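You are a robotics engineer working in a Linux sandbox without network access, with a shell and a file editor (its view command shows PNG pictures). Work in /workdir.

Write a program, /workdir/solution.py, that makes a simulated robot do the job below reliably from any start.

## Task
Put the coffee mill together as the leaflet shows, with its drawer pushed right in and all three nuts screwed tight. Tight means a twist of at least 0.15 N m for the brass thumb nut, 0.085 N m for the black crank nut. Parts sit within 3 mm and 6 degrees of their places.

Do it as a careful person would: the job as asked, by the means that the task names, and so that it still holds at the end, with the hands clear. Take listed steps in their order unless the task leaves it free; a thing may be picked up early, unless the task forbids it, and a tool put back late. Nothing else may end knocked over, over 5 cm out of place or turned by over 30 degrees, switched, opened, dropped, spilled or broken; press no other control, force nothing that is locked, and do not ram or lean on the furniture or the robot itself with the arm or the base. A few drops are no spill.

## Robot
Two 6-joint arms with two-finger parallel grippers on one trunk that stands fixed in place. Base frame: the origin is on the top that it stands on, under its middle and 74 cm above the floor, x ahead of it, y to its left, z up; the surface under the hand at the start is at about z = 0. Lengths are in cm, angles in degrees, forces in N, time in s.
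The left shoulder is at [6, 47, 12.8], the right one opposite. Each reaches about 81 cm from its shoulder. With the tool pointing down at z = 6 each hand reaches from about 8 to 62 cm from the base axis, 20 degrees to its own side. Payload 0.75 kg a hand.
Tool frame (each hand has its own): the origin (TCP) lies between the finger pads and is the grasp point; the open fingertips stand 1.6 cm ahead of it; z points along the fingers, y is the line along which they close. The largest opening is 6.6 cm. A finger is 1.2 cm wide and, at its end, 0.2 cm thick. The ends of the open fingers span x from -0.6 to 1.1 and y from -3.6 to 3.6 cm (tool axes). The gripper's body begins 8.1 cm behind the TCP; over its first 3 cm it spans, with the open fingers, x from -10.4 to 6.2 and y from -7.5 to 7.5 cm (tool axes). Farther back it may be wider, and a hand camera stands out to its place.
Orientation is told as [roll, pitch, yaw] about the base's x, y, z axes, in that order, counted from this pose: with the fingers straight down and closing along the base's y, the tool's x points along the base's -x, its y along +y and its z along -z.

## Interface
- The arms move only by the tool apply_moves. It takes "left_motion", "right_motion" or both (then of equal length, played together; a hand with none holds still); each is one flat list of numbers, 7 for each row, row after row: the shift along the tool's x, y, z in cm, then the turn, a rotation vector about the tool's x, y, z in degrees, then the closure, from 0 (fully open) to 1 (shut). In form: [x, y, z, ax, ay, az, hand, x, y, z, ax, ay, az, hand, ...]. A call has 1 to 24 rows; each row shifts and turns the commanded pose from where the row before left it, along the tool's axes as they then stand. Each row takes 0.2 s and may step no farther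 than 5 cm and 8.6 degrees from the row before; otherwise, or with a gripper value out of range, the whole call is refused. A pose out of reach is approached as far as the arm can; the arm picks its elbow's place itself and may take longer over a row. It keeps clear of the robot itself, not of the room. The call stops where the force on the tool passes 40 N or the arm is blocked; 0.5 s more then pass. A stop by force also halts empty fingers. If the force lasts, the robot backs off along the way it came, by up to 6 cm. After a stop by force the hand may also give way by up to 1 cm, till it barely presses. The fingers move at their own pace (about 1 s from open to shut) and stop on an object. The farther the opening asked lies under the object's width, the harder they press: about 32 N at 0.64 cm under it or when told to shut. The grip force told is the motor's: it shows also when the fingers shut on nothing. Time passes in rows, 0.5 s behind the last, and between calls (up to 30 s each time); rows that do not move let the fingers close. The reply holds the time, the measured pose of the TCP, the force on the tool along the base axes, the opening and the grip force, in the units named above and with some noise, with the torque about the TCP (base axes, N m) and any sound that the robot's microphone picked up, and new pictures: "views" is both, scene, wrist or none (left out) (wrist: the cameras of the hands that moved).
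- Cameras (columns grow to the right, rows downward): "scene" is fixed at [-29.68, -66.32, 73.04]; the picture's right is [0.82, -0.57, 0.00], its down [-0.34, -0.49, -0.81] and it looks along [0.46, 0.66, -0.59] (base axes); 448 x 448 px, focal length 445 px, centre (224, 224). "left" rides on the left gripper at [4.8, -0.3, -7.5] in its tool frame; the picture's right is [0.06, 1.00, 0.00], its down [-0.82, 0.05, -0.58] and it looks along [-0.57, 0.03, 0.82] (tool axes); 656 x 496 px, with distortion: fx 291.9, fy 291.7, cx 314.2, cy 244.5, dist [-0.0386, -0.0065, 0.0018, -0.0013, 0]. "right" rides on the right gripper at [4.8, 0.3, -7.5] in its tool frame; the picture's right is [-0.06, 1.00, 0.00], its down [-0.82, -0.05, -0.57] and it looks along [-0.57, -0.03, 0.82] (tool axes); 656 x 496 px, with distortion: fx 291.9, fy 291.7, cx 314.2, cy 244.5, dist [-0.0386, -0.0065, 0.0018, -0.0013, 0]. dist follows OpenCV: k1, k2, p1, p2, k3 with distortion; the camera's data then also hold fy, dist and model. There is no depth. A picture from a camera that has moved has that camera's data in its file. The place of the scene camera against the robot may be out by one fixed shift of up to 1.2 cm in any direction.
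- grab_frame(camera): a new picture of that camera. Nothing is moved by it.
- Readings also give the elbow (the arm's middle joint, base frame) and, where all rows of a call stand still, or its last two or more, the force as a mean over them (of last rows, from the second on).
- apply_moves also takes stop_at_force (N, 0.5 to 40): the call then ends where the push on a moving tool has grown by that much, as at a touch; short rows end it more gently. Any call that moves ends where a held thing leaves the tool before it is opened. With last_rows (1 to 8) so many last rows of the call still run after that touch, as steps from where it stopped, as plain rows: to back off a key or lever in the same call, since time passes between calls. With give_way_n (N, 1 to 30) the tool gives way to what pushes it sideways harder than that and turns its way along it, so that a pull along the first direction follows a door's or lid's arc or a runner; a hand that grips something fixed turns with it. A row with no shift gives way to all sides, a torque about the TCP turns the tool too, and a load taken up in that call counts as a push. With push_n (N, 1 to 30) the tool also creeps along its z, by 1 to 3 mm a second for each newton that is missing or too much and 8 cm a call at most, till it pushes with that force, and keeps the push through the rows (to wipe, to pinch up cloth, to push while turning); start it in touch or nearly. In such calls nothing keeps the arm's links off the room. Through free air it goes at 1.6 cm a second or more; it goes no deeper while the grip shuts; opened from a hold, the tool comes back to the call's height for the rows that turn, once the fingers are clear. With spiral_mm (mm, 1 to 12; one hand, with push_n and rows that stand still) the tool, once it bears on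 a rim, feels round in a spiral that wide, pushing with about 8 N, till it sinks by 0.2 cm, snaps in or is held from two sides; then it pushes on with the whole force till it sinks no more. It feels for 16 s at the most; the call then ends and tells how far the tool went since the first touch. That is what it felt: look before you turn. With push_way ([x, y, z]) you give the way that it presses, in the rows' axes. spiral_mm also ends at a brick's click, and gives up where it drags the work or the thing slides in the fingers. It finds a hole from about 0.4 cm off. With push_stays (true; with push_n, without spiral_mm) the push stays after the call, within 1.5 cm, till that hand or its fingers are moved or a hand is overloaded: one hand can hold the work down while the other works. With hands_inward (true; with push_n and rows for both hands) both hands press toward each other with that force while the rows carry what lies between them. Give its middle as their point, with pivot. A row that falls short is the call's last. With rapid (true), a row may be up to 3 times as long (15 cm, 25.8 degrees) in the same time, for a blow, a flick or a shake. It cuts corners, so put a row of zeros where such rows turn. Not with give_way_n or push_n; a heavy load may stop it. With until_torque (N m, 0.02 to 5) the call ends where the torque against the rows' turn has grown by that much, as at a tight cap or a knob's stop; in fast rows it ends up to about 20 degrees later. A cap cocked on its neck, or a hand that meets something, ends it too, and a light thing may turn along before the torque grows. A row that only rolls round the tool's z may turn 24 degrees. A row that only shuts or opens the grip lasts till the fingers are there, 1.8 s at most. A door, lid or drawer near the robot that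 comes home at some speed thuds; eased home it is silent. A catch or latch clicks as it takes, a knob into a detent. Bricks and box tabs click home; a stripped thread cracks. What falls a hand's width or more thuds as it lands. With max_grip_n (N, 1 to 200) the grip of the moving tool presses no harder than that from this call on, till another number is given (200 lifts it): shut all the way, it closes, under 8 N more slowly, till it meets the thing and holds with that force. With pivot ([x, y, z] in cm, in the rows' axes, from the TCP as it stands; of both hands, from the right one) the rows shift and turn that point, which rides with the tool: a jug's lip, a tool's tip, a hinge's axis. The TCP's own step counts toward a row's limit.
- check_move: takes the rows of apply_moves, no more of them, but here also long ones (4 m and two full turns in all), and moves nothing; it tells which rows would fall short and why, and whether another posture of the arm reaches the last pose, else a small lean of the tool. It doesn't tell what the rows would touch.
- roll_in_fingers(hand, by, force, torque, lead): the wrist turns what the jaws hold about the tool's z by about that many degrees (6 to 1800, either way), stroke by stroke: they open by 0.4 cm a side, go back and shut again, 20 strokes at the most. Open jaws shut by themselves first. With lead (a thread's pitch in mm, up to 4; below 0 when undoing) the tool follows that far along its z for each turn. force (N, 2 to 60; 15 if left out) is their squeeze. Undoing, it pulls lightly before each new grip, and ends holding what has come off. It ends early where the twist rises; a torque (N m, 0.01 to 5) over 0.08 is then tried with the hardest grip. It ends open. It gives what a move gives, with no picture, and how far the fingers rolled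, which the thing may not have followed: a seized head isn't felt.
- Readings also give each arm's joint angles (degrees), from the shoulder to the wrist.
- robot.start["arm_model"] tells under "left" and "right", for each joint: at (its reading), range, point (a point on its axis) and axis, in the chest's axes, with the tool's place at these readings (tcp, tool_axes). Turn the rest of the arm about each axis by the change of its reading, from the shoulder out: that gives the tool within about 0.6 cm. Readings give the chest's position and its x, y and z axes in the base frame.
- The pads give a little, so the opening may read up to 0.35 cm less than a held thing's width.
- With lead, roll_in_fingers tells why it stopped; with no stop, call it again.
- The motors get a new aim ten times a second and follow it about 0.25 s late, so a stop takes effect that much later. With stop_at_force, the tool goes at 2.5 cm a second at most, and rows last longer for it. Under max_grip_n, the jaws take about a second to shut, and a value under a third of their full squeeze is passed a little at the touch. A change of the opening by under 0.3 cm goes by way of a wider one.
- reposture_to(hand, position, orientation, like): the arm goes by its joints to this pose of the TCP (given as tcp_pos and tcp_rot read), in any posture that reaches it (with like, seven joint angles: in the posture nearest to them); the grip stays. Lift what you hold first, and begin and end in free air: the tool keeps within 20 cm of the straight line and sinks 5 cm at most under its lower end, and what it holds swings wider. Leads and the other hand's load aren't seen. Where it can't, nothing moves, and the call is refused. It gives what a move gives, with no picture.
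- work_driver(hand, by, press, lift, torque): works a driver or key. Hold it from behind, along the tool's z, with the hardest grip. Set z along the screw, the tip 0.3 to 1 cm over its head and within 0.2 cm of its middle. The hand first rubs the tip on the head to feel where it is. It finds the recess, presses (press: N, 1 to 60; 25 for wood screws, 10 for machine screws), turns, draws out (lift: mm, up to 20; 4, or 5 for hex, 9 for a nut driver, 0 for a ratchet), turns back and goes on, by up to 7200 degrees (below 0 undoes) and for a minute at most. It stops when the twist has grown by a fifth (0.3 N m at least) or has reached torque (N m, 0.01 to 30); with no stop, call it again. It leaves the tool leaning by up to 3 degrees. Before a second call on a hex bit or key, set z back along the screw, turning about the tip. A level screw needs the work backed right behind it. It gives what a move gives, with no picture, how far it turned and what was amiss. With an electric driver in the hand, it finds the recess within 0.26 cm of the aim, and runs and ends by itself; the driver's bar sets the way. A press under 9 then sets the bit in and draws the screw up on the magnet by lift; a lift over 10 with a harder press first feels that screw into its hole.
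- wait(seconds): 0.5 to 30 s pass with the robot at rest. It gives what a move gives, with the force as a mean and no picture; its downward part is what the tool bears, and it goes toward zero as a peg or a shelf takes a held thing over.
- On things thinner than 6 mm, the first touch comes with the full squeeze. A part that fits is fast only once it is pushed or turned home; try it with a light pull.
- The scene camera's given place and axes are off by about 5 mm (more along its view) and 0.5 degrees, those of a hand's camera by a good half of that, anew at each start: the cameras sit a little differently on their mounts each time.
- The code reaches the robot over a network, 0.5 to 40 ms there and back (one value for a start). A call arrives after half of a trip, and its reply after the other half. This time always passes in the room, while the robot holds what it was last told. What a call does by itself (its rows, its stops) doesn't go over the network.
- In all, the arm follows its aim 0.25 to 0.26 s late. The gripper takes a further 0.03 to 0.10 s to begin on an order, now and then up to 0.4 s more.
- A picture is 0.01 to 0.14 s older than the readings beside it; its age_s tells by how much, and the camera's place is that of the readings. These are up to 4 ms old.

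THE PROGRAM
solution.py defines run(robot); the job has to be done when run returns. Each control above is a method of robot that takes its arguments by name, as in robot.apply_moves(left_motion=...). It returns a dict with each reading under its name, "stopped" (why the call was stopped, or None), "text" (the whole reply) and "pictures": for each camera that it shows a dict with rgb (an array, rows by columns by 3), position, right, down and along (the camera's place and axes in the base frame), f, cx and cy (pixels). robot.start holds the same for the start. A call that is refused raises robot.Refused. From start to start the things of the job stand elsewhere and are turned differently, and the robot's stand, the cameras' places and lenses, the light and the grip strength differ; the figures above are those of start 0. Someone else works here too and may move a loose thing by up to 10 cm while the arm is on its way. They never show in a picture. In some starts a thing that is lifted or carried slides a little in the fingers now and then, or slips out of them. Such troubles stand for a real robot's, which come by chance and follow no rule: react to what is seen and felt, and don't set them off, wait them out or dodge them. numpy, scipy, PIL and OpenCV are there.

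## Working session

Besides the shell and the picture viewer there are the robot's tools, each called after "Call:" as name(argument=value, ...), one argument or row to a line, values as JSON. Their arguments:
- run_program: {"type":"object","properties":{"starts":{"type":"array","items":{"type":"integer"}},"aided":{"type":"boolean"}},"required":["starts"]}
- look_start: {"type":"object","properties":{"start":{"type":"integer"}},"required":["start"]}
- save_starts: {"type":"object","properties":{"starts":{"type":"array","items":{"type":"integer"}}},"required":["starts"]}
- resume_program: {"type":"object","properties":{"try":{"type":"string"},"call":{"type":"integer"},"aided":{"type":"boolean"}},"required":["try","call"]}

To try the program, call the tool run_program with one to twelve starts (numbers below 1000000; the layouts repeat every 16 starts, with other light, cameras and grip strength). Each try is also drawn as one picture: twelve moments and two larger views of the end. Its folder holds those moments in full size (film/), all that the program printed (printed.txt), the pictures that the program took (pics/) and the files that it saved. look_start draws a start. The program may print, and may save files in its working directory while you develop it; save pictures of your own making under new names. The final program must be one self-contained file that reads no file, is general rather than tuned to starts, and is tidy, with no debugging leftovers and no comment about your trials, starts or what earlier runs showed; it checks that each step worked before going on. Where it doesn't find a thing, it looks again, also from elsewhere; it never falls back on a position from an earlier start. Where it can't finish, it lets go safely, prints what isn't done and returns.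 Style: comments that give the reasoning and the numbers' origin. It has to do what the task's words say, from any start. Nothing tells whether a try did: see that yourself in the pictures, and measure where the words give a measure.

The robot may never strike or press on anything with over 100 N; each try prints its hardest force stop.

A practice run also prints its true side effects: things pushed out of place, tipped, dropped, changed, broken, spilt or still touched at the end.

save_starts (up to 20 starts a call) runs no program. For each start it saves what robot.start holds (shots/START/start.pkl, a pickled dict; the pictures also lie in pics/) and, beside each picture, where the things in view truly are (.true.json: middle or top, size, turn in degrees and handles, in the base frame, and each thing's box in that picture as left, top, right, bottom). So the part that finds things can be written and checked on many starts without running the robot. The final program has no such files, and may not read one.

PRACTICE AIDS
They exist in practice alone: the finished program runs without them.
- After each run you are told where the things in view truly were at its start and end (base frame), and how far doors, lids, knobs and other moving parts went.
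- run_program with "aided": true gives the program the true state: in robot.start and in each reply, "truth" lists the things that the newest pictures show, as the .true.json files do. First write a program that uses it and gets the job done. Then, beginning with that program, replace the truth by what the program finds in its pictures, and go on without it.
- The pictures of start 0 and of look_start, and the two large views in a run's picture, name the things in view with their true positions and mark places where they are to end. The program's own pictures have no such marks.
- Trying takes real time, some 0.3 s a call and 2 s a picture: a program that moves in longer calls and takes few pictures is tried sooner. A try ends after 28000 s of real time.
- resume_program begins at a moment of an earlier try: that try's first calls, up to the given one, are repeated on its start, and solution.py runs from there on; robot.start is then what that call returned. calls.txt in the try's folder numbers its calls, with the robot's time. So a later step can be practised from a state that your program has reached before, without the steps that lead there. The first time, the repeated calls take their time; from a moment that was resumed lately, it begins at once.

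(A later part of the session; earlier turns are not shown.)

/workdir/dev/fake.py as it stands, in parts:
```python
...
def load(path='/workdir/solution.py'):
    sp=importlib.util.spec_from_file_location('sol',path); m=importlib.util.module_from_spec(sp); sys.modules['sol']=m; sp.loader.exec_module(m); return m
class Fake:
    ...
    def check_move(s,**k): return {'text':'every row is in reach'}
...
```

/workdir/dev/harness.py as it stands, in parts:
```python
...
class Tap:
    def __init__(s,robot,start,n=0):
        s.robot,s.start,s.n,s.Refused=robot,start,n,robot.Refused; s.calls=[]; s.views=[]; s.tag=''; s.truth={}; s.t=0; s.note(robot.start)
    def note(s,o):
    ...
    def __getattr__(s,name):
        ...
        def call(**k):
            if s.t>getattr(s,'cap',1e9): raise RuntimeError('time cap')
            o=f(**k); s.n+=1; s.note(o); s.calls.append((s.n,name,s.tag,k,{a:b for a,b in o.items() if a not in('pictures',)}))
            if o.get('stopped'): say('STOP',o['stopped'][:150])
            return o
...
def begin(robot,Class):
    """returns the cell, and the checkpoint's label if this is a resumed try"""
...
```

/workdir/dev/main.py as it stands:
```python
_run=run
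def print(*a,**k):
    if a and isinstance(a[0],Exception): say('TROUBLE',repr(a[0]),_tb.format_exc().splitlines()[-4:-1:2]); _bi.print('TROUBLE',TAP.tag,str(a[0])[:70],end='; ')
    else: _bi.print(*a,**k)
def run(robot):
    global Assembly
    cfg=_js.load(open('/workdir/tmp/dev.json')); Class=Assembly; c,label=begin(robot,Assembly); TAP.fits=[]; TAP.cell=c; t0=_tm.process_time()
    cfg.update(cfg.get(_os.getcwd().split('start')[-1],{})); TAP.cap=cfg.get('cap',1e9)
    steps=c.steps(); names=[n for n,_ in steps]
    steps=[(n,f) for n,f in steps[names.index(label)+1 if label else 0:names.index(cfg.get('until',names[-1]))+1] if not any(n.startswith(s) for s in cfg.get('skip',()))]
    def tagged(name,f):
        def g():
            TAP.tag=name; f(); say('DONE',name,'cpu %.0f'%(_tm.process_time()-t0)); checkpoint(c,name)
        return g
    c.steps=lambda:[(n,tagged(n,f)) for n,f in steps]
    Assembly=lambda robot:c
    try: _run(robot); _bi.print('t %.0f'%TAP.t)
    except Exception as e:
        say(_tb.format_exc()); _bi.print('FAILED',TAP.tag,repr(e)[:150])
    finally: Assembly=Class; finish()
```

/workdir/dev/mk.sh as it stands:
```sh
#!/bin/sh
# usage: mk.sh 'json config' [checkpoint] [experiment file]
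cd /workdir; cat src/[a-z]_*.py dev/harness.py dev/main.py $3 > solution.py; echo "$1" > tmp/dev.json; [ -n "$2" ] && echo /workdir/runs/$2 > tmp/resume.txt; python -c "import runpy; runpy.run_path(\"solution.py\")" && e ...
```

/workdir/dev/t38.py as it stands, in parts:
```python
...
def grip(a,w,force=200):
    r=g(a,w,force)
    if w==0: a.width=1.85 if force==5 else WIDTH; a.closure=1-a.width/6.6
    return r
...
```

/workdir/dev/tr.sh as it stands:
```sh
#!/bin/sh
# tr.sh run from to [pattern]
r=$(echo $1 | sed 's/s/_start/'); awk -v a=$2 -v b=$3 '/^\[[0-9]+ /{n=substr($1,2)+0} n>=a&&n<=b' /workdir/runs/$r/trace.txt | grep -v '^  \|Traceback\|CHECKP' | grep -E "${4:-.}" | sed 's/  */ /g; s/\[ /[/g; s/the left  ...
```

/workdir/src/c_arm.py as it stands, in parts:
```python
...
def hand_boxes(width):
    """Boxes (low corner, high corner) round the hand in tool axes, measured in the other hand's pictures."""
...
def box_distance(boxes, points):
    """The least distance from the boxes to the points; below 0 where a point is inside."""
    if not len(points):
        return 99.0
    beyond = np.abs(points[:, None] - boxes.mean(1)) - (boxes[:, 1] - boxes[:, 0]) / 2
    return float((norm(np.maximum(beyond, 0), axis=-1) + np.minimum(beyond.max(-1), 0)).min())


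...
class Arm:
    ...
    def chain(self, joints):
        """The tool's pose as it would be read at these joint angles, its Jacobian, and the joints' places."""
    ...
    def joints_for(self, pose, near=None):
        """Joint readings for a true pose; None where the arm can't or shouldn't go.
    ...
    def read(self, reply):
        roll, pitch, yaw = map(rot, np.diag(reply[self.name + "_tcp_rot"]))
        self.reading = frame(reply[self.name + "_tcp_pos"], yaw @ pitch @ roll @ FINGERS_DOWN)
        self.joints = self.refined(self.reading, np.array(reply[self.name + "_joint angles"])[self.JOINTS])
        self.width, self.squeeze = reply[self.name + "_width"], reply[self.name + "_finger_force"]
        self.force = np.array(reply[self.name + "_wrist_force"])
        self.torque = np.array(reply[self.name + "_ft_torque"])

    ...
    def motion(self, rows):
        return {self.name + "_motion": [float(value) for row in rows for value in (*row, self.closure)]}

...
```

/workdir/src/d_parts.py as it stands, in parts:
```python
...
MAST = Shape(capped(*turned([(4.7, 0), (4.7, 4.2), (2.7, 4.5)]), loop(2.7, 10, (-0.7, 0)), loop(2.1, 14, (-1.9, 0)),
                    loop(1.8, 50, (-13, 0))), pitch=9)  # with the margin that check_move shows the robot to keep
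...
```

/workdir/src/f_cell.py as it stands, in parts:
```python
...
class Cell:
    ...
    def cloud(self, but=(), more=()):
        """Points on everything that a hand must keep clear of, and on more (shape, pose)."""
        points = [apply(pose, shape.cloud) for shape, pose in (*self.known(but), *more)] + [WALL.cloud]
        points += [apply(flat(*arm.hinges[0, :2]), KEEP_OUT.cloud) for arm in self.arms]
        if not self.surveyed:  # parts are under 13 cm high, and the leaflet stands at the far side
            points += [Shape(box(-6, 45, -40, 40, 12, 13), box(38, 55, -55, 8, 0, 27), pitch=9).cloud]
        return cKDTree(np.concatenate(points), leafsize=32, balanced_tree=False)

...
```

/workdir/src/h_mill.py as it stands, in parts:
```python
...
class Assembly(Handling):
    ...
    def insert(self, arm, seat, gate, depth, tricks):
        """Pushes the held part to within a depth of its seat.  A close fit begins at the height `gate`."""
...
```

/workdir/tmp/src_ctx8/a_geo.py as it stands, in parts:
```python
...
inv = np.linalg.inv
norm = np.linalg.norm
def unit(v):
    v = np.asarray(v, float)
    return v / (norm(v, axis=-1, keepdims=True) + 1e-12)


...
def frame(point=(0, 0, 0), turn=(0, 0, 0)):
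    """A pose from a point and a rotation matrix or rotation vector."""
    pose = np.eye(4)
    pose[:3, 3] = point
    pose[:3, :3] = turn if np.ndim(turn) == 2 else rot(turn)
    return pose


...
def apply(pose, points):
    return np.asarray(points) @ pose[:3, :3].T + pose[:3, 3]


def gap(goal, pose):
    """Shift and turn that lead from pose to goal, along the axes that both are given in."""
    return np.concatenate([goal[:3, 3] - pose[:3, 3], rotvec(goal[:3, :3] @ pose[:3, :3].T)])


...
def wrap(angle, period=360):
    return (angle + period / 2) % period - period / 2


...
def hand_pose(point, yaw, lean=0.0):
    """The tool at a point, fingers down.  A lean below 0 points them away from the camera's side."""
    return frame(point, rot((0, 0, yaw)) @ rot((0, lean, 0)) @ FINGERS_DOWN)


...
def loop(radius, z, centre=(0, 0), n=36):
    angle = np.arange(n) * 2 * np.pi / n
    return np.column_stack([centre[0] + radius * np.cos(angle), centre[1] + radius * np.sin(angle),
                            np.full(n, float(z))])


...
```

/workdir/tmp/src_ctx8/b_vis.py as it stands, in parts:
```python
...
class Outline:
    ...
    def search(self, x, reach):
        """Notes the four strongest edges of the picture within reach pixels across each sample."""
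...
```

```bash
cd /workdir; cat dev/e_probe.py; W=200 sh dev/tr.sh 026s31 700 900 'SETTLED|FORK|TWIST|STROKE|inspect.*crank' | tail -14;  sh dev/tr.sh 026s21 0 9999 | grep -B12 -A6 "go straight" | cut -c1-200
```

```text
def run(robot):
    import re
    c,label=begin(robot,Assembly); a=c.right; out=[]
    here=a.reading
    for z in (3,8,14,20,28):
      for yaw in (-90,-45,0,45,90,135,180):
        for lean in (0,-24,24):
          for az in (-90,-45,0):
            d=np.array([np.cos(np.radians(az)),np.sin(np.radians(az)),0])
            poses=[hand_pose(d*r+[0,0,z],yaw,lean) for r in np.linspace(20,0,21)]
            j=a.joints_for(poses[0])
            if j is None: continue
            poses=[here]+[a.chain(q)[0] for q in np.linspace(a.joints,j,4)[1:]]+poses[1:]
            rows=[gap(inv(p)@q,np.eye(4)) for p,q in zip(poses,poses[1:])]
            try: t=robot.check_move(**a.motion(rows))['text']
            except robot.Refused as e: t='REF '+str(e)
            out.append((z,yaw,lean,az,t,poses))
    _pk.dump(out,open('probe.pkl','wb'))
[799 987] STROKE [-0.11 0.1 0.46] 0.340 2.100 159.266 [-0.35 0. 0.03] [-0. 1. 0.] [] TRUE [18.3, -0.1] y-9 t1 z17.6 TRUE [18.2, -0.1] y134 t1 z6.3 TRUE [18.2, -0.1] y-92 t0 z0.0
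[803 998] STROKE [-0.11 0.12 0.33] 0.260 2.150 159.187 [0.24 0.16 0.09] [4. -10. 3.] [] TRUE [18.2, 0.0] y34 t1 z17.5 TRUE [18.2, -0.1] y135 t1 z6.3 TRUE [18.2, -0.1] y-92 t0 z0.0
[807 1010] STROKE [-0.1 0.09 0.3 ] 0.180 2.150 159.758 [0.29 0.19 0.05] [3. -9. 3.] [] TRUE [18.2, -0.1] y77 t1 z17.4 TRUE [18.2, -0.1] y134 t1 z6.3 TRUE [18.2, -0.1] y-92 t0 z0.0
[811 1023] STROKE [-0.1 0.09 0.17] 0.100 2.060 159.559 [0.22 0.17 0.06] [3. -11. 3.] [] TRUE [18.2, 0.0] y127 t1 z17.3 TRUE [18.2, -0.1] y135 t1 z6.3 TRUE [18.2, -0.1] y-92 t0 z0.0
[815 1036] STROKE [-0.12 0.13 0.04] 0.020 2.060 159.413 [0.3 0.19 0.03] [1. -7. 2.] [] TRUE [18.2, 0.0] y165 t1 z17.3 TRUE [18.2, -0.1] y135 t1 z6.3 TRUE [18.2, -0.1] y-92 t0 z0.0
[819 1048] STROKE [-0.12 0.1 0.01] 0.000 2.060 97.290 [-0.07 -0.08 -0.04] [-2. 7. 0.] ['the torque grew by the amount asked; '] TRUE [18.2, 0.0] y-95 t1 z17.2 TRUE [18.2, 0.0] y135 t1 z6.4 TRUE [18.2,
[821 1051] TWIST 98.867 0.008 TRUE [18.2, 0.0] y-97 t1 z17.2 TRUE [18.2, 0.0] y133 t1 z6.3 TRUE [18.1, -1.0] y-94 t1 z16.0 []
[822 1052] TWIST 101.002 0.092 TRUE [18.2, 0.0] y-99 t1 z17.2 TRUE [18.2, 0.0] y131 t1 z6.3 TRUE [18.1, -1.0] y-95 t1 z16.0 []
[823 1052] TWIST 103.403 0.100 TRUE [18.2, 0.0] y-101 t1 z17.2 TRUE [18.2, 0.0] y128 t1 z6.3 TRUE [18.1, -1.0] y-96 t1 z16.0 []
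[824 1053] TWIST 105.894 0.143 TRUE [18.2, 0.0] y-104 t1 z17.2 TRUE [18.2, -0.1] y127 t1 z6.3 TRUE [18.1, -1.0] y-96 t1 z16.0 []
[825 1054] TWIST 108.333 0.130 TRUE [18.2, 0.0] y-106 t1 z17.2 TRUE [18.2, -0.1] y125 t1 z6.3 TRUE [18.1, -1.0] y-97 t1 z16.0 []
[826 1055] TWIST 110.821 0.190 TRUE [18.2, 0.0] y-108 t1 z17.2 TRUE [18.2, -0.1] y124 t1 z6.3 TRUE [18.1, -1.0] y-97 t1 z16.0 []
[829 1058] SETTLED TRUE [18.2, -0.1] y146 t1 z6.3 TRUE [18.1, 0.0] y-95 t0 z15.2 TRUE [18.3, -1.0] y-82 t0 z16.1 TRUE [18.1, 0.0] y-86 t1 z17.2
[833 1063] inspect -> fit 0.78/74 [-0.13 0.07 0.45 -1.41 -0.1 -0.02] crank nut (-0.11 0.10 17.53 y-15.0 t1.4) TRUE [18.2, 0.0] y-86 t0 z17.2
[895 946] glide -> True (1.35,) [0.03 0.2 1.4 0.25 0.02 0.21] F [-4. -13. -4.] TRUE [18.6, -1.1] y-91 t1 z17.5
[896 946] check_load -> fit 0.75/381 [0. 0. 0. 0.35 -0.08 0.06] w2.19 grasp [0.01 -0.02 1.81] TRUE [18.6, -1.1] y-91 t1 z17.5
[896 946] sight -> (18.01 0.05 0.03 y-0.3 t0.6) 0.88 TRUE [18.3, -0.1] y-92 t0 z0.0
[902 951] glide -> False (1.35,) [0.03 -0.06 1.99 0.18 -0.2 -0.26] F [-2. -9. 4.] TRUE [18.6, -1.3] y-91 t1 z18.1
[902 951] line_up -> (18.19 0.08 17.98 y103.6 t4.8)
[904 955] press -> None {} (18.20 -0.02 19.97 y103.8 t3.4) F [-2. -6. 6.] TRUE [18.6, -1.4] y-90 t2 z18.0 []
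[905 961] press -> None {'turn': 40} (18.26 0.09 19.98 y143.8 t3.4) F [3. 11. 13.] TRUE [19.4, -0.9] y-51 t2 z17.9 []
[906 966] press -> None {'turn': -45} (18.01 0.00 18.92 y99.5 t3.5) F [-3. -12. -1.] TRUE [18.5, -1.7] y-86 t24 z14.3 []
[907 968] press -> None {} (18.01 0.00 18.91 y99.2 t3.4) F [-1. 0. 7.] TRUE [18.5, -1.7] y-86 t24 z14.3 []
[908 974] press -> None {'turn': -30} (18.07 0.03 18.85 y69.6 t3.2) F [-0. 2. 10.] TRUE [17.8, -1.5] y-115 t22 z14.5 []
[910 975] check_load -> fit 0.82/433 [0.2 0.01 -0.32 0.56 -20.21 -10.9 ] w2.11 grasp [-0.01 0.04 1.41] TRUE [17.8, -1.5] y-115 t21 z15.2
[910 975] sight -> (18.02 0.08 0.11 y-0.2 t0.8) 0.91 TRUE [18.3, -0.1] y-92 t0 z0.0
[910 975] TROUBLE Trouble("the right arm can't go straight to [17.9 0.4 20.1]") [' ~~~~~~~~~^^^^^^^^^^^^^^^^^^^^^^^^^^^^', ' raise Trouble(f"the {self.name} arm can\'t go straight to {goal[:
[915 982] check_load -> fit 0.77/433 [0.01 -0.05 0. 0.2 -0.22 -0.88] w2.11 grasp [0. -0.01 1.41] TRUE [20.3, -22.3] y-31 t2 z2.5
[922 989] glide -> True (0.3, 0.6) [-0.06 0.02 0.43 -0.2 -0.07 0.54] F [-4. 1. 14.] TRUE [20.1, -22.2] y-31 t3 z0.1
[923 991] press -> None {} (18.43 -21.22 1.71 y152.6 t25.8) F [-1. 5. 5.] TRUE [20.1, -22.1] y-31 t3 z0.1 []
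[925 994] put_down right -> None
[925 994] TROUBLE Trouble('the crank lay wrong in the fingers') [' ~~~~~~~~~~^^^^^^^^^^^^^^^^^^^^^^^^^^^^^^^^^^^^^', ' raise Trouble(f"the {part.name} lay wrong in the fingers")']
[932 1006] reach_for -> right (-0.14 0.04 1.83 y165.0 t0.0)
```

```bash
cd /workdir; cat > dev/e_probe2.py <<'EOF'

def run(robot):
    c,label=begin(robot,Assembly); a=c.right; out=[]
    def probe(z,yaw,lean,az,cl,tag):
        d=np.array([np.cos(np.radians(az)),np.sin(np.radians(az)),0])
        poses=[hand_pose(d*r+[0,0,z],yaw,lean) for r in np.linspace(16,3,20)]
        j=a.joints_for(poses[0])
        if j is None or a.joints_for(poses[12],j) is None: return
        poses=[a.reading]+[a.chain(q)[0] for q in np.linspace(a.joints,j,6)[1:]]+poses[1:]
        rows=[gap(inv(p)@q,np.eye(4)) for p,q in zip(poses,poses[1:])]
        a.closure=cl
        try: t=robot.check_move(**a.motion(rows))['text']
        except robot.Refused as e: t='REF '+str(e)
        out.append((z,yaw,lean,az,cl,tag,t,poses))
    for tag in ('open','shut'):
        for cl in (0,.68):
            for yaw,lean in ((-75,24),(105,-24),(15,0)): probe(2.7,yaw,lean,-75,cl,tag)
        a.grip(2.1)
    for az in (-75,-35,10):
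      for yaw in range(-180,180,30):
        for lean in (0,-12,12,-24,24,-35,35):
            if np.sign(lean)*np.cos(np.radians(yaw-az))>-.3: probe(2.7,yaw,lean,az,.68,'shut')
    _pk.dump(out,open('probe.pkl','wb'))
EOF
python - <<'EOF'
s=open('/workdir/dev/harness.py').read()
s=s.replace("if s.t>getattr(s,'cap',1e9): raise RuntimeError('time cap')","if s.t>getattr(s,'cap',1e9) or s.n>2600: raise RuntimeError('time cap')")
open('/workdir/dev/harness.py','w').write(s)
EOF
sh dev/mk.sh '{}' '' dev/e_probe2.py
```

```text
built
```

Call:
run_program(
  starts=[26],
  aided=true,
)

```text
start 26: the program crashed; ended at 1 s after 6 calls; force stops 0; side effects: none; picture: runs/027_start26/film.png
truly, at the start (base frame, cm): small grounds drawer middle [9.8, 18.4, 2.4], turned -101.0 degrees; steel burr spindle middle [0.0, 31.0, 6.6], turned -92.0 degrees; grey ring burr middle [8.6, 28.4, 1.1], turned -94.0 degrees; green iron hopper middle [24.8, 21.9, 2.0], turned -98.0 degrees; white bearing bush middle [25.3, -27.2, 1.0], turned -113.0 degrees; brass hopper cover middle [36.3, -2.5, 0.6], turned -111.0 degrees; black notched collar middle [25.1, -15.7, 0.5], turned -101.0 degrees; balanced steel crank middle [14.0, -18.2, 1.6], turned -95.0 degrees; brass thumb nut middle [1.9, -7.5, 1.3], turned -65.0 degrees; brass thumb nut middle [0.9, -16.3, 1.3], turned -61.0 degrees; black crank nut middle [9.8, -31.6, 1.0], turned -85.0 degrees; leaflet middle [40.8, -31.3, 13.3], turned -93.0 degrees; cherry mill case middle [18.5, 2.0, 5.9], turned -90.0 degrees
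truly, at the end (base frame, cm): small grounds drawer middle [9.8, 18.4, 2.4], turned -101.0 degrees; steel burr spindle middle [0.0, 31.0, 6.6], turned -92.0 degrees; grey ring burr middle [8.6, 28.4, 1.1], turned -94.0 degrees; green iron hopper middle [24.8, 21.9, 2.0], turned -98.0 degrees; white bearing bush middle [25.3, -27.2, 1.0], turned -113.0 degrees; brass hopper cover middle [36.3, -2.5, 0.6], turned -111.0 degrees; black notched collar middle [25.1, -15.7, 0.5], turned -101.0 degrees; balanced steel crank middle [14.0, -18.2, 1.6], turned -95.0 degrees; brass thumb nut middle [1.9, -7.5, 1.3], turned -65.0 degrees; brass thumb nut middle [0.9, -16.3, 1.3], turned -61.0 degrees; black crank nut middle [9.8, -31.6, 1.0], turned -85.0 degrees; leaflet middle [40.8, -31.3, 13.3], turned -93.0 degrees; cherry mill case middle [18.5, 2.0, 5.9], turned -90.0 degrees
Traceback (most recent call last):
  File "solution.py", line 2046, in run
    a.grip(2.1)
    ~~~~~~^^^^^
  File "solution.py", line 679, in grip
    return self.play([np.zeros(6)], max_grip_n=force)
           ~~~~~~~~~^^^^^^^^^^^^^^^^^^^^^^^^^^^^^^^^^
  File "solution.py", line 587, in play
    self.reply = self.robot.apply_moves(**self.motion(rows[first:first + 24]), **options)
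                 ~~~~~~~~~~~~~~~~~~~~~~^^^^^^^^^^^^^^^^^^^^^^^^^^^^^^^^^^^^^^^^^^^^^^^^^^
  File "solution.py", line 1919, in call
    if s.t>getattr(s,'cap',1e9) or s.n>2600: raise RuntimeError('time cap')
       ^^^^^^^^^^^^^^^^^^^^^^^^
TypeError: '>' not supported between instances of 'float' and 'function'
```

```bash
cd /workdir; sed -i "s/s.calls=\[\]; s.views=\[\];/s.calls=[]; s.cap=1e9; s.views=[];/" dev/harness.py; sh dev/mk.sh '{}' '' dev/e_probe2.py
```

```text
built
```

Call:
run_program(
  starts=[26],
  aided=true,
)

```text
start 26: the program ran to its end; ended at 6 s after 163 calls; force stops 0; side effects: none; picture: runs/028_start26/film.png
truly, at the start (base frame, cm): small grounds drawer middle [9.8, 18.4, 2.4], turned -101.0 degrees; steel burr spindle middle [0.0, 31.0, 6.6], turned -92.0 degrees; grey ring burr middle [8.6, 28.4, 1.1], turned -94.0 degrees; green iron hopper middle [24.8, 21.9, 2.0], turned -98.0 degrees; white bearing bush middle [25.3, -27.2, 1.0], turned -113.0 degrees; brass hopper cover middle [36.3, -2.5, 0.6], turned -111.0 degrees; black notched collar middle [25.1, -15.7, 0.5], turned -101.0 degrees; balanced steel crank middle [14.0, -18.2, 1.6], turned -95.0 degrees; brass thumb nut middle [1.9, -7.5, 1.3], turned -65.0 degrees; brass thumb nut middle [0.9, -16.3, 1.3], turned -61.0 degrees; black crank nut middle [9.8, -31.6, 1.0], turned -85.0 degrees; leaflet middle [40.8, -31.3, 13.3], turned -93.0 degrees; cherry mill case middle [18.5, 2.0, 5.9], turned -90.0 degrees
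truly, at the end (base frame, cm): small grounds drawer middle [9.8, 18.4, 2.4], turned -101.0 degrees; steel burr spindle middle [0.0, 31.0, 6.6], turned -92.0 degrees; grey ring burr middle [8.6, 28.4, 1.1], turned -94.0 degrees; green iron hopper middle [24.8, 21.9, 2.0], turned -98.0 degrees; white bearing bush middle [25.3, -27.2, 1.0], turned -113.0 degrees; brass hopper cover middle [36.3, -2.5, 0.6], turned -111.0 degrees; black notched collar middle [25.1, -15.7, 0.5], turned -101.0 degrees; balanced steel crank middle [14.0, -18.2, 1.6], turned -95.0 degrees; brass thumb nut middle [1.9, -7.5, 1.3], turned -65.0 degrees; brass thumb nut middle [0.9, -16.3, 1.3], turned -61.0 degrees; black crank nut middle [9.8, -31.6, 1.0], turned -85.0 degrees; leaflet middle [40.8, -31.3, 13.3], turned -93.0 degrees; cherry mill case middle [18.5, 2.0, 5.9], turned -90.0 degrees
```

```bash
cd /workdir/dev; cat > t40.py <<'EOF'
import sys,re; sys.path.insert(0,'/workdir/dev')
from lg import *
P=pickle.load(open('/workdir/runs/028_start26/probe.pkl','rb')); Q=[]
for i,(z,yaw,lean,az,cl,tag,t,poses) in enumerate(P):
    m=re.search(r'fall short: row ([\d, ]+) \(row (\d+): (.*?); short by ([\d.]+) cm',t)
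    if not m: print(z,yaw,lean,az,t[:80]); continue
    k=int(m[2]); r=norm(poses[k][:2,3])+float(m[4])
    if i<12: print(tag,cl,yaw,lean,'r %.2f'%r,k,m[3],m[4])
    elif 'body' in m[3] and k>5 and float(m[4])<1.2: Q.append((yaw,lean,az,r,frame(unit([*poses[6][:2,3],0])*float(m[4]))@poses[k]))
    else: print('odd',yaw,lean,az,k,m[3],m[4])
pickle.dump(Q,open('/workdir/tmp/Q2.pkl','wb'))
def per(B,pts):
    beyond=np.abs(pts[:,None]-B.mean(1))-(B[:,1]-B[:,0])/2
    d=norm(np.maximum(beyond,0),axis=-1)+np.minimum(beyond.max(-1),0); i=np.unravel_index(d.argmin(),d.shape); return d.min(),i[1],i[0]
for az in (-75,-35,10):
    print('az',az)
    for yaw in range(-180,180,30):
        row=[]
        for y,l,a,r,q in Q:
            if (y,a)==(yaw,az):
                d,b,i=per(hand_boxes(2.1),apply(inv(q),MAST.cloud)); row.append('%d: r%.1f d%.1f b%d z%.0f'%(l,r,d,b,MAST.cloud[i,2]))
        print('  %4d'%wrap(yaw-az),' | '.join(row))
EOF
python t40.py
```

```text
open 0 -75 24 r 5.95 21 the arm would meet the robot's body 0.9
open 0 105 -24 r 7.22 19 the arm would meet the robot's body 0.8
open 0 15 0 r 10.44 14 the arm would meet the robot's body 0.6
open 0.68 -75 24 r 5.95 21 the arm would meet the robot's body 0.9
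open 0.68 105 -24 r 7.22 19 the arm would meet the robot's body 0.8
open 0.68 15 0 r 10.44 14 the arm would meet the robot's body 0.6
shut 0 -75 24 r 6.82 19 the arm would meet the robot's body 0.4
shut 0 105 -24 r 7.22 19 the arm would meet the robot's body 0.8
shut 0 15 0 r 9.56 15 the arm would meet the robot's body 0.4
shut 0.68 -75 24 r 6.82 19 the arm would meet the robot's body 0.4
shut 0.68 105 -24 r 7.22 19 the arm would meet the robot's body 0.8
shut 0.68 15 0 r 9.56 15 the arm would meet the robot's body 0.4
az -75
  -105 0: r9.6 d-0.1 b8 z12 | -12: r8.3 d0.3 b8 z11 | 12: r10.3 d-0.1 b8 z11 | -24: r8.0 d0.3 b6 z4 | 24: r11.2 d0.7 b8 z11 | -35: r8.0 d0.3 b6 z4 | 35: r10.8 d0.4 b8 z11
   -75 0: r9.8 d-0.0 b8 z11 | -12: r10.9 d0.9 b8 z11 | 12: r8.5 d-0.6 b8 z12 | -24: r10.7 d0.7 b8 z11 | 24: r8.1 d0.1 b8 z12 | -35: r10.9 d0.9 b8 z10 | 35: r8.0 d0.4 b6 z4
   -45 0: r8.4 d0.5 b8 z12 | 12: r8.1 d0.4 b6 z4 | 24: r7.8 d0.2 b6 z4 | 35: r7.6 d0.1 b6 z4
   -15 
    15 0: r8.1 d-0.5 b10 z10 | 12: r6.9 d-0.0 b10 z11 | 24: r6.9 d0.5 b0 z2 | 35: r7.1 d0.4 b0 z2
    45 0: r8.3 d-0.0 b9 z11 | 12: r8.0 d0.4 b2 z3 | 24: r7.7 d0.2 b2 z4 | 35: r7.6 d0.1 b2 z4
    75 0: r9.4 d-0.3 b8 z12 | -12: r10.2 d-0.2 b8 z11 | 12: r8.3 d0.3 b8 z11 | -24: r11.0 d0.5 b8 z11 | 24: r8.1 d0.4 b2 z4 | -35: r10.8 d0.4 b8 z11 | 35: r8.0 d0.3 b2 z4
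   105 0: r9.8 d-0.0 b8 z11 | -12: r9.0 d-0.3 b8 z11 | 12: r10.9 d0.9 b8 z11 | -24: r8.1 d0.1 b8 z12 | 24: r10.7 d0.7 b8 z11 | -35: r8.0 d0.4 b2 z3 | 35: r10.8 d0.8 b8 z10
   135 0: r8.3 d0.4 b8 z12 | -12: r7.9 d0.3 b2 z4 | -24: r7.6 d0.1 b2 z4 | -35: r7.4 d0.0 b2 z4
   165 0: r11.2 d-0.1 b11 z13 | -12: r8.9 d0.0 b11 z15 | -24: r6.5 d0.0 b11 z16
  -165 0: r13.0 d0.3 b11 z12 | -12: r10.0 d0.3 b11 z14 | -24: r6.9 d0.1 b11 z16 | -35: r6.5 d0.3 b6 z4
  -135 0: r8.3 d-0.0 b11 z17 | -12: r8.1 d-0.1 b11 z17 | -24: r7.5 d0.1 b6 z4 | -35: r7.3 d-0.0 b6 z4
az -35
  -145 0: r7.8 d-0.2 b11 z13 | -12: r7.7 d0.0 b11 z15 | -24: r7.0 d-0.1 b6 z3 | -35: r6.9 d0.1 b6 z3
  -115 0: r8.4 d-0.1 b8 z11 | -12: r8.1 d0.2 b6 z3 | -24: r7.8 d0.0 b6 z4 | -35: r7.6 d0.0 b6 z4
   -85 0: r9.2 d-0.1 b8 z11 | -12: r9.3 d0.0 b8 z11 | 12: r9.2 d0.0 b8 z11 | -24: r9.2 d0.2 b8 z11 | 24: r7.9 d-0.2 b8 z11 | -35: r8.7 d0.4 b7 z4 | 35: r7.9 d0.2 b7 z4
   -55 
   -25 0: r7.6 d-0.4 b9 z12 | 12: r7.3 d0.4 b6 z3 | 24: r7.1 d0.3 b6 z3 | 35: r7.3 d0.5 b4 z2
     5 0: r8.2 d-0.1 b10 z10 | 12: r6.4 d0.1 b10 z11 | 24: r6.4 d0.2 b0 z2 | 35: r6.6 d0.2 b0 z2
    35 0: r7.8 d-0.3 b9 z12 | 12: r7.4 d0.1 b2 z3 | 24: r7.1 d-0.1 b2 z3 | 35: r7.2 d0.2 b2 z3
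    65 0: r8.4 d-0.1 b8 z11 | 12: r8.0 d0.1 b2 z4 | 24: r7.9 d0.1 b2 z4 | 35: r7.7 d-0.0 b2 z4
    95 0: r9.3 d-0.0 b8 z11 | -12: r9.2 d0.0 b8 z11 | 12: r9.2 d-0.0 b8 z11 | -24: r8.0 d-0.2 b8 z11 | 24: r9.1 d0.1 b8 z11 | -35: r7.8 d0.2 b3 z4 | 35: r8.6 d0.3 b3 z4
   125 0: r8.2 d-0.1 b8 z11 | -12: r8.0 d0.1 b2 z3 | -24: r7.6 d-0.1 b2 z4
   155 0: r7.5 d-0.3 b11 z13 | -12: r7.1 d0.2 b11 z14 | -24: r6.8 d0.2 b2 z3 | -35: r6.8 d0.2 b2 z4
  -175 0: r12.0 d0.3 b11 z13 | -12: r8.9 d0.2 b11 z14 | -24: r6.0 d0.0 b6 z3 | -35: r6.1 d0.2 b4 z2
az 10
   170 0: r11.7 d0.0 b11 z12 | -12: r8.7 d0.2 b11 z14 | -24: r6.1 d0.0 b2 z4 | -35: r6.1 d0.1 b2 z4
  -160 0: r10.3 d-0.2 b11 z13 | -12: r8.2 d0.1 b11 z15 | -24: r6.2 d-0.1 b6 z4 | -35: r6.3 d0.0 b6 z4
  -130 0: r8.0 d0.2 b6 z3 | -12: r7.6 d-0.1 b6 z4 | -24: r7.3 d-0.2 b6 z4
  -100 35: r9.8 d0.6 b8 z10
   -70 0: r8.8 d-0.2 b8 z11 | 12: r7.8 d-0.0 b6 z4 | 24: r7.7 d-0.1 b6 z4 | 35: r7.5 d-0.2 b6 z4
   -40 0: r7.8 d0.1 b9 z11 | 12: r7.4 d-0.1 b6 z3 | 24: r7.2 d-0.1 b6 z4 | 35: r7.2 d0.1 b6 z4
   -10 0: r7.4 d-0.6 b10 z10 | 12: r6.5 d0.2 b6 z3 | 24: r6.6 d0.3 b4 z2 | 35: r6.6 d0.1 b4 z2
    20 0: r7.0 d-0.6 b9 z12 | 12: r6.6 d-0.0 b2 z3 | 24: r6.8 d0.3 b2 z3 | 35: r6.9 d0.3 b0 z2
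    50 0: r8.0 d0.1 b2 z3 | 12: r7.7 d0.0 b2 z4 | 24: r7.4 d-0.1 b2 z4
    80 0: r9.1 d-0.1 b8 z11 | -12: r9.7 d0.3 b8 z11 | 12: r8.3 d-0.3 b8 z11 | -24: r9.9 d0.5 b8 z10 | 24: r7.6 d-0.0 b2 z4 | -35: r9.7 d0.5 b8 z10
   110 0: r9.0 d-0.1 b8 z11 | -12: r7.8 d-0.0 b2 z4 | -24: r7.6 d-0.1 b2 z4 | -35: r7.4 d-0.2 b2 z4
   140 0: r7.8 d0.2 b2 z4 | -12: r7.4 d0.0 b2 z3 | -24: r7.0 d-0.2 b2 z4 | -35: r6.9 d-0.1 b2 z4
```

```bash
cd /workdir/dev; cat > t41.py <<'EOF'
import sys,re; sys.path.insert(0,'/workdir/dev')
from lg import *
from scipy.optimize import least_squares
Q=[(2.1,q[-1],q[:3]) for q in pickle.load(open('/workdir/tmp/Q2.pkl','rb'))]
for z,yaw,lean,az,t,poses in pickle.load(open('/workdir/runs/023_start10/probe.pkl','rb')):
    m=re.search(r'fall short: row ([\d, ]+) \(row (\d+): (.*?); short by ([\d.]+) cm',t)
    if m and 'body' in m[3] and int(m[2])>4 and float(m[4])<1.2 and z<10: Q.append((6.6,frame(unit([*poses[4][:2,3],0])*float(m[4]))@poses[int(m[2])],(z,yaw,lean,az)))
def mast(x):
    L=[(x[0],x[1],0,0),(x[0],x[1],x[8],0),(x[2],x[3],x[8]+.3,0),(x[2],x[3],10.5,x[6]),(x[4],x[5],14,x[7]),(1.8,1.8,50,-13)]
    L=[loop(1,z)*[a,b,1]+[c,0,0] for a,b,z,c in L]
    return np.concatenate([np.linspace(a,b,n).reshape(-1,3) for a,b,n in zip(L,L[1:],(10,4,14,8,40))])
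def res(x):
    P=mast(x); out=[]
    for w,q,_ in Q:
        p=apply(inv(q),P); out.append(box_distance(hand_boxes(w),p[(np.abs(p[:,1])<10)&(p[:,0]<8)&(p[:,0]>-12)]))
    return np.array(out)
x0=np.array([4.7,5.1,2.6,3.3,2.1,2.1,-.7,-1.9,4.2])
print(np.percentile(res(x0),[0,5,25,50,75,95,100]))
f=least_squares(lambda x:np.r_[res(x),(x-x0)*.3],x0,loss='soft_l1',f_scale=.3,diff_step=.02,max_nfev=12); print(f.x); r=res(f.x); print(np.percentile(r,[0,5,25,50,75,95,100]))
print([(q[2],q[0],round(d,1)) for q,d in zip(Q,r) if d>.35])
EOF
time python t41.py
```

```text
[-1.46 -0.68 -0.2   0.    0.14  0.37  0.91]
[ 4.81  5.23  2.95  2.99  2.04  2.05 -0.95 -1.91  4.34]
[-1.44 -0.59 -0.2  -0.03  0.1   0.42  1.07]
[((-180, 24, -75), 2.1, np.float64(0.4)), ((-150, -12, -75), 2.1, np.float64(0.6)), ((-150, -24, -75), 2.1, np.float64(0.4)), ((-150, -35, -75), 2.1, np.float64(0.7)), ((30, 12, -75), 2.1, np.float64(0.6)), ((30, 24, -75), 2.1, np.float64(0.4)), ((30, 35, -75), 2.1, np.float64(0.6)), ((3, 90, 0, -90), 6.6, np.float64(0.6)), ((3, 135, 24, -45), 6.6, np.float64(1.1)), ((8, -45, 24, -90), 6.6, np.float64(0.7)), ((8, 0, 24, -45), 6.6, np.float64(0.7)), ((8, 135, 24, -45), 6.6, np.float64(0.5)), ((8, 180, -24, -45), 6.6, np.float64(0.6))]
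real	1m0.406s
user	0m59.161s
sys	0m1.400s
```

```bash
cd /workdir; ls; wc -l src/*.py; cat dev/mk.sh; cat src/a_geo.py
```

```text
__pycache__
dev
pics
runs
shots
solution.py
src
start0
tmp
   219 src/a_geo.py
   155 src/b_vis.py
   376 src/c_arm.py
    94 src/d_parts.py
   223 src/e_find.py
   116 src/f_cell.py
   197 src/g_hand.py
   524 src/h_mill.py
  1904 total
#!/bin/sh
# usage: mk.sh 'json config' [checkpoint] [experiment file]
cd /workdir; cat src/[a-z]_*.py dev/harness.py dev/main.py $3 > solution.py; echo "$1" > tmp/dev.json; [ -n "$2" ] && echo /workdir/runs/$2 > tmp/resume.txt; python -c "import runpy; runpy.run_path(\"solution.py\")" && echo built
"""Put the coffee mill together with two soft arms and their hand cameras.

The arms' readings are some degrees and millimetres off, and the parts fit to within a millimetre.
So every part is placed by sight: the outlines of the mill and of the held part are fitted in one and
the same picture, which gives the one's place against the other whatever the arm's errors are.

Units are cm, degrees and N.  A pose is a 4 x 4 matrix.
"""
import itertools
from collections import namedtuple

import cv2
import numpy as np
from scipy.spatial import cKDTree


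# ------------------------------------------------------------------------------------------ geometry

inv = np.linalg.inv
norm = np.linalg.norm


def unit(v):
    v = np.asarray(v, float)
    return v / (norm(v, axis=-1, keepdims=True) + 1e-12)


def rot(vector):
    return cv2.Rodrigues(np.radians(np.asarray(vector, float)))[0]


def rotvec(pose):
    sine = (pose[[2, 0, 1], [1, 2, 0]] - pose[[1, 2, 0], [2, 0, 1]]) / 2
    if norm(sine) < 1e-3 and pose[0, 0] + pose[1, 1] + pose[2, 2] > 2:  # OpenCV rounds tiny turns to none
        return np.degrees(sine)
    return np.degrees(cv2.Rodrigues(pose[:3, :3])[0].ravel())


def frame(point=(0, 0, 0), turn=(0, 0, 0)):
    """A pose from a point and a rotation matrix or rotation vector."""
    pose = np.eye(4)
    pose[:3, 3] = point
    pose[:3, :3] = turn if np.ndim(turn) == 2 else rot(turn)
    return pose


def twist(six):
    return frame(six[:3], six[3:6])


def flat(x, y, yaw=0.0, z=0.0):
    return frame((x, y, z), (0, 0, yaw))


def raised(pose, height):
    return frame((0, 0, height)) @ pose


def apply(pose, points):
    return np.asarray(points) @ pose[:3, :3].T + pose[:3, 3]


def gap(goal, pose):
    """Shift and turn that lead from pose to goal, along the axes that both are given in."""
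    return np.concatenate([goal[:3, 3] - pose[:3, 3], rotvec(goal[:3, :3] @ pose[:3, :3].T)])


def between(start, end, share):
    step = gap(end, start) * share
    return frame(start[:3, 3] + step[:3], rot(step[3:]) @ start[:3, :3])


def bearing(start, end):
    return np.degrees(np.arctan2(end[1] - start[1], end[0] - start[0]))


def yaw_of(pose):
    return np.degrees(np.arctan2(pose[1, 0] - pose[0, 1], pose[0, 0] + pose[1, 1]))


def tilt_of(pose):
    return np.degrees(np.arccos(np.clip(pose[2, 2], -1, 1)))


def wrap(angle, period=360):
    return (angle + period / 2) % period - period / 2


UP = np.array([0.0, 0, 1])
FINGERS_DOWN = np.diag([-1.0, 1, -1])


def hand_pose(point, yaw, lean=0.0):
    """The tool at a point, fingers down.  A lean below 0 points them away from the camera's side."""
    return frame(point, rot((0, 0, yaw)) @ rot((0, lean, 0)) @ FINGERS_DOWN)


# -------------------------------------------------------------------------------------------- shapes
# A solid is a loft: a stack of loops with equally many points, running up its outside.

def loop(radius, z, centre=(0, 0), n=36):
    angle = np.arange(n) * 2 * np.pi / n
    return np.column_stack([centre[0] + radius * np.cos(angle), centre[1] + radius * np.sin(angle),
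                            np.full(n, float(z))])


def hexagon(across, z, n=36):
    """With a flat facing the x axis."""
    return loop(across / 2 / np.cos(np.radians(wrap(np.arange(n) * 360 / n, 60))), z, n=n)


def notched(radius, depth, z):
    """With twelve notches, one of them on the x axis."""
    return loop(radius - depth * (np.arange(36) % 3 == 0), z)


def square(half, corner, z, n=36):
    angle = np.radians(np.arange(4)[:, None] * 90 + np.linspace(0, 90, n // 4)).ravel()
    signs = np.repeat([[1, 1], [-1, 1], [-1, -1], [1, -1]], n // 4, axis=0)
    rim = signs * (half - corner) + corner * np.column_stack([np.cos(angle), np.sin(angle)])
    return np.column_stack([rim, np.full(n, float(z))])


def rect(x0, x1, y0, y1, z):
    return np.array([[x1, y1, z], [x0, y1, z], [x0, y0, z], [x1, y0, z]], float)


def capped(*loops):
    return np.array([loops[0] * 0 + loops[0].mean(0), *loops, loops[-1] * 0 + loops[-1].mean(0)])


def ring(*loops):
    return np.array([*loops, loops[0]])


def turned(profile, centre=(0, 0), n=36):
    return [loop(radius, z, centre, n) for radius, z in profile]


def box(x0, x1, y0, y1, z0, z1):
    return capped(rect(x0, x1, y0, y1, z0), rect(x0, x1, y0, y1, z1))


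def along_x(loft):
    """Lays a loft's z along -x, so that its x points up."""
    return loft @ rot((0, -90, 0)).T


class Shape:
    """Solids as triangles, as samples along their edges (for outlines) and as a cloud (for clearance)."""

    def __init__(self, *lofts, pitch=0.1):
        self.lofts = lofts
        self.corners = corners = np.concatenate([loft.reshape(-1, 3) for loft in lofts])
        triangles, edges, first = [], [], 0
        for loft in lofts:
            rows, n = loft.shape[:2]
            here = first + np.arange(rows * n).reshape(rows, n)
            first += rows * n
            beside = np.roll(here, -1, 1)
            a, b, c, d = here[:-1], beside[:-1], beside[1:], here[1:]
            faces = unit(np.cross(corners[c] - corners[a], corners[d] - corners[b]))
            triangles += [np.stack(t, -1).reshape(-1, 3) for t in ((a, b, c), (a, c, d))]
            for ends, other in ((b, np.roll(faces, 1, 0)), (d, np.roll(faces, 1, 1))):
                edges.append((a.ravel(), ends.ravel(), other.reshape(-1, 3), faces.reshape(-1, 3)))
        triangles = np.concatenate(triangles)
        a, b, c = np.moveaxis(corners[triangles], 1, 0)
        area = norm(np.cross(b - a, c - a), axis=1) / 2
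        self.triangles = triangles[area > 1e-7]

        # A Kronecker sequence spreads the cloud evenly over the surface: about one point per 0.3 cm^2.
        k = np.arange(np.clip(int(area.sum() / 0.3), 200, 3500)) + 0.5
        face = np.searchsorted(np.cumsum(area), k / len(k) * area.sum())
        u, v = np.sqrt(k * 0.7549 % 1)[:, None], (k * 0.5698 % 1)[:, None]
        self.cloud = a[face] * (1 - u) + b[face] * u * (1 - v) + c[face] * u * v
        self.bounds = np.array([corners.min(0), corners.max(0)])

        start, end, side1, side2 = (np.concatenate(column) for column in zip(*edges))
        length, bend = norm(corners[start] - corners[end], axis=1), (side1 * side2).sum(1)
        count = np.where((length > 1e-5) & (bend < 0.9999), np.maximum(1, np.round(length / pitch)), 0).astype(int)
        edge = np.repeat(np.arange(len(count)), count)
        share = (np.arange(len(edge)) - np.repeat(np.cumsum(count) - count, count) + 0.5) / count[edge]
        self.ends, self.share = (start[edge], end[edge]), share[:, None]
        self.points = corners[start[edge]] * (1 - self.share) + corners[end[edge]] * self.share
        self.tangents = unit(corners[end[edge]] - corners[start[edge]])
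        self.sides = side1[edge], side2[edge]
        self.outward = unit(side1[edge] + side2[edge])
        self.sharp = bend[edge] < np.cos(np.radians(28))  # gentler bends are the facets of a round

    def outline(self, pose, others=()):
        """The edge samples that a camera sees (pose: in its axes), and which of them end a face's view."""
        to_eye = inv(pose)[:3, 3] - self.points
        faces1, faces2 = ((side * to_eye).sum(1) > 0 for side in self.sides)
        index = np.flatnonzero((faces1 != faces2) | (self.sharp & faces1 & faces2))
        lifted = apply(pose, self.points[index] + 0.015 * self.outward[index])
        seen = lifted[:, 2] > 1
        for shape, where in (*others, (self, pose)):
            seen[seen] = ~shape.hides(where, lifted[seen])
        return index[seen], (faces1 != faces2)[index[seen]]

    def hides(self, pose, points):
        """Which of these points lie behind the shape; both are given in a camera's axes."""
        corners, hidden = apply(pose, self.corners), np.zeros(len(points), bool)
        # Only points within the shape's bounds in the picture need the test against each triangle.
        rays, span = (p[:, :2] / np.maximum(p[:, 2:], 1e-3) for p in (points, corners))
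        near = np.flatnonzero(((rays > span.min(0)) & (rays < span.max(0))).all(1) & (points[:, 2] > corners[:, 2].min()))
        if len(near):
            a, b, c = np.moveaxis(corners[self.triangles], 1, 0)
            normal = np.cross(b - a, c - a)
            depth = (normal * a).sum(1)
            front = depth < 0
            points = points[near].astype(np.float32)
            covered = points @ normal[front].T.astype(np.float32) < depth[front].astype(np.float32)
            for p, q in ((a, b), (b, c), (c, a)):
                covered &= points @ np.cross(p[front], q[front]).T.astype(np.float32) <= 0
            hidden[near] = covered.any(1)
        return hidden
```

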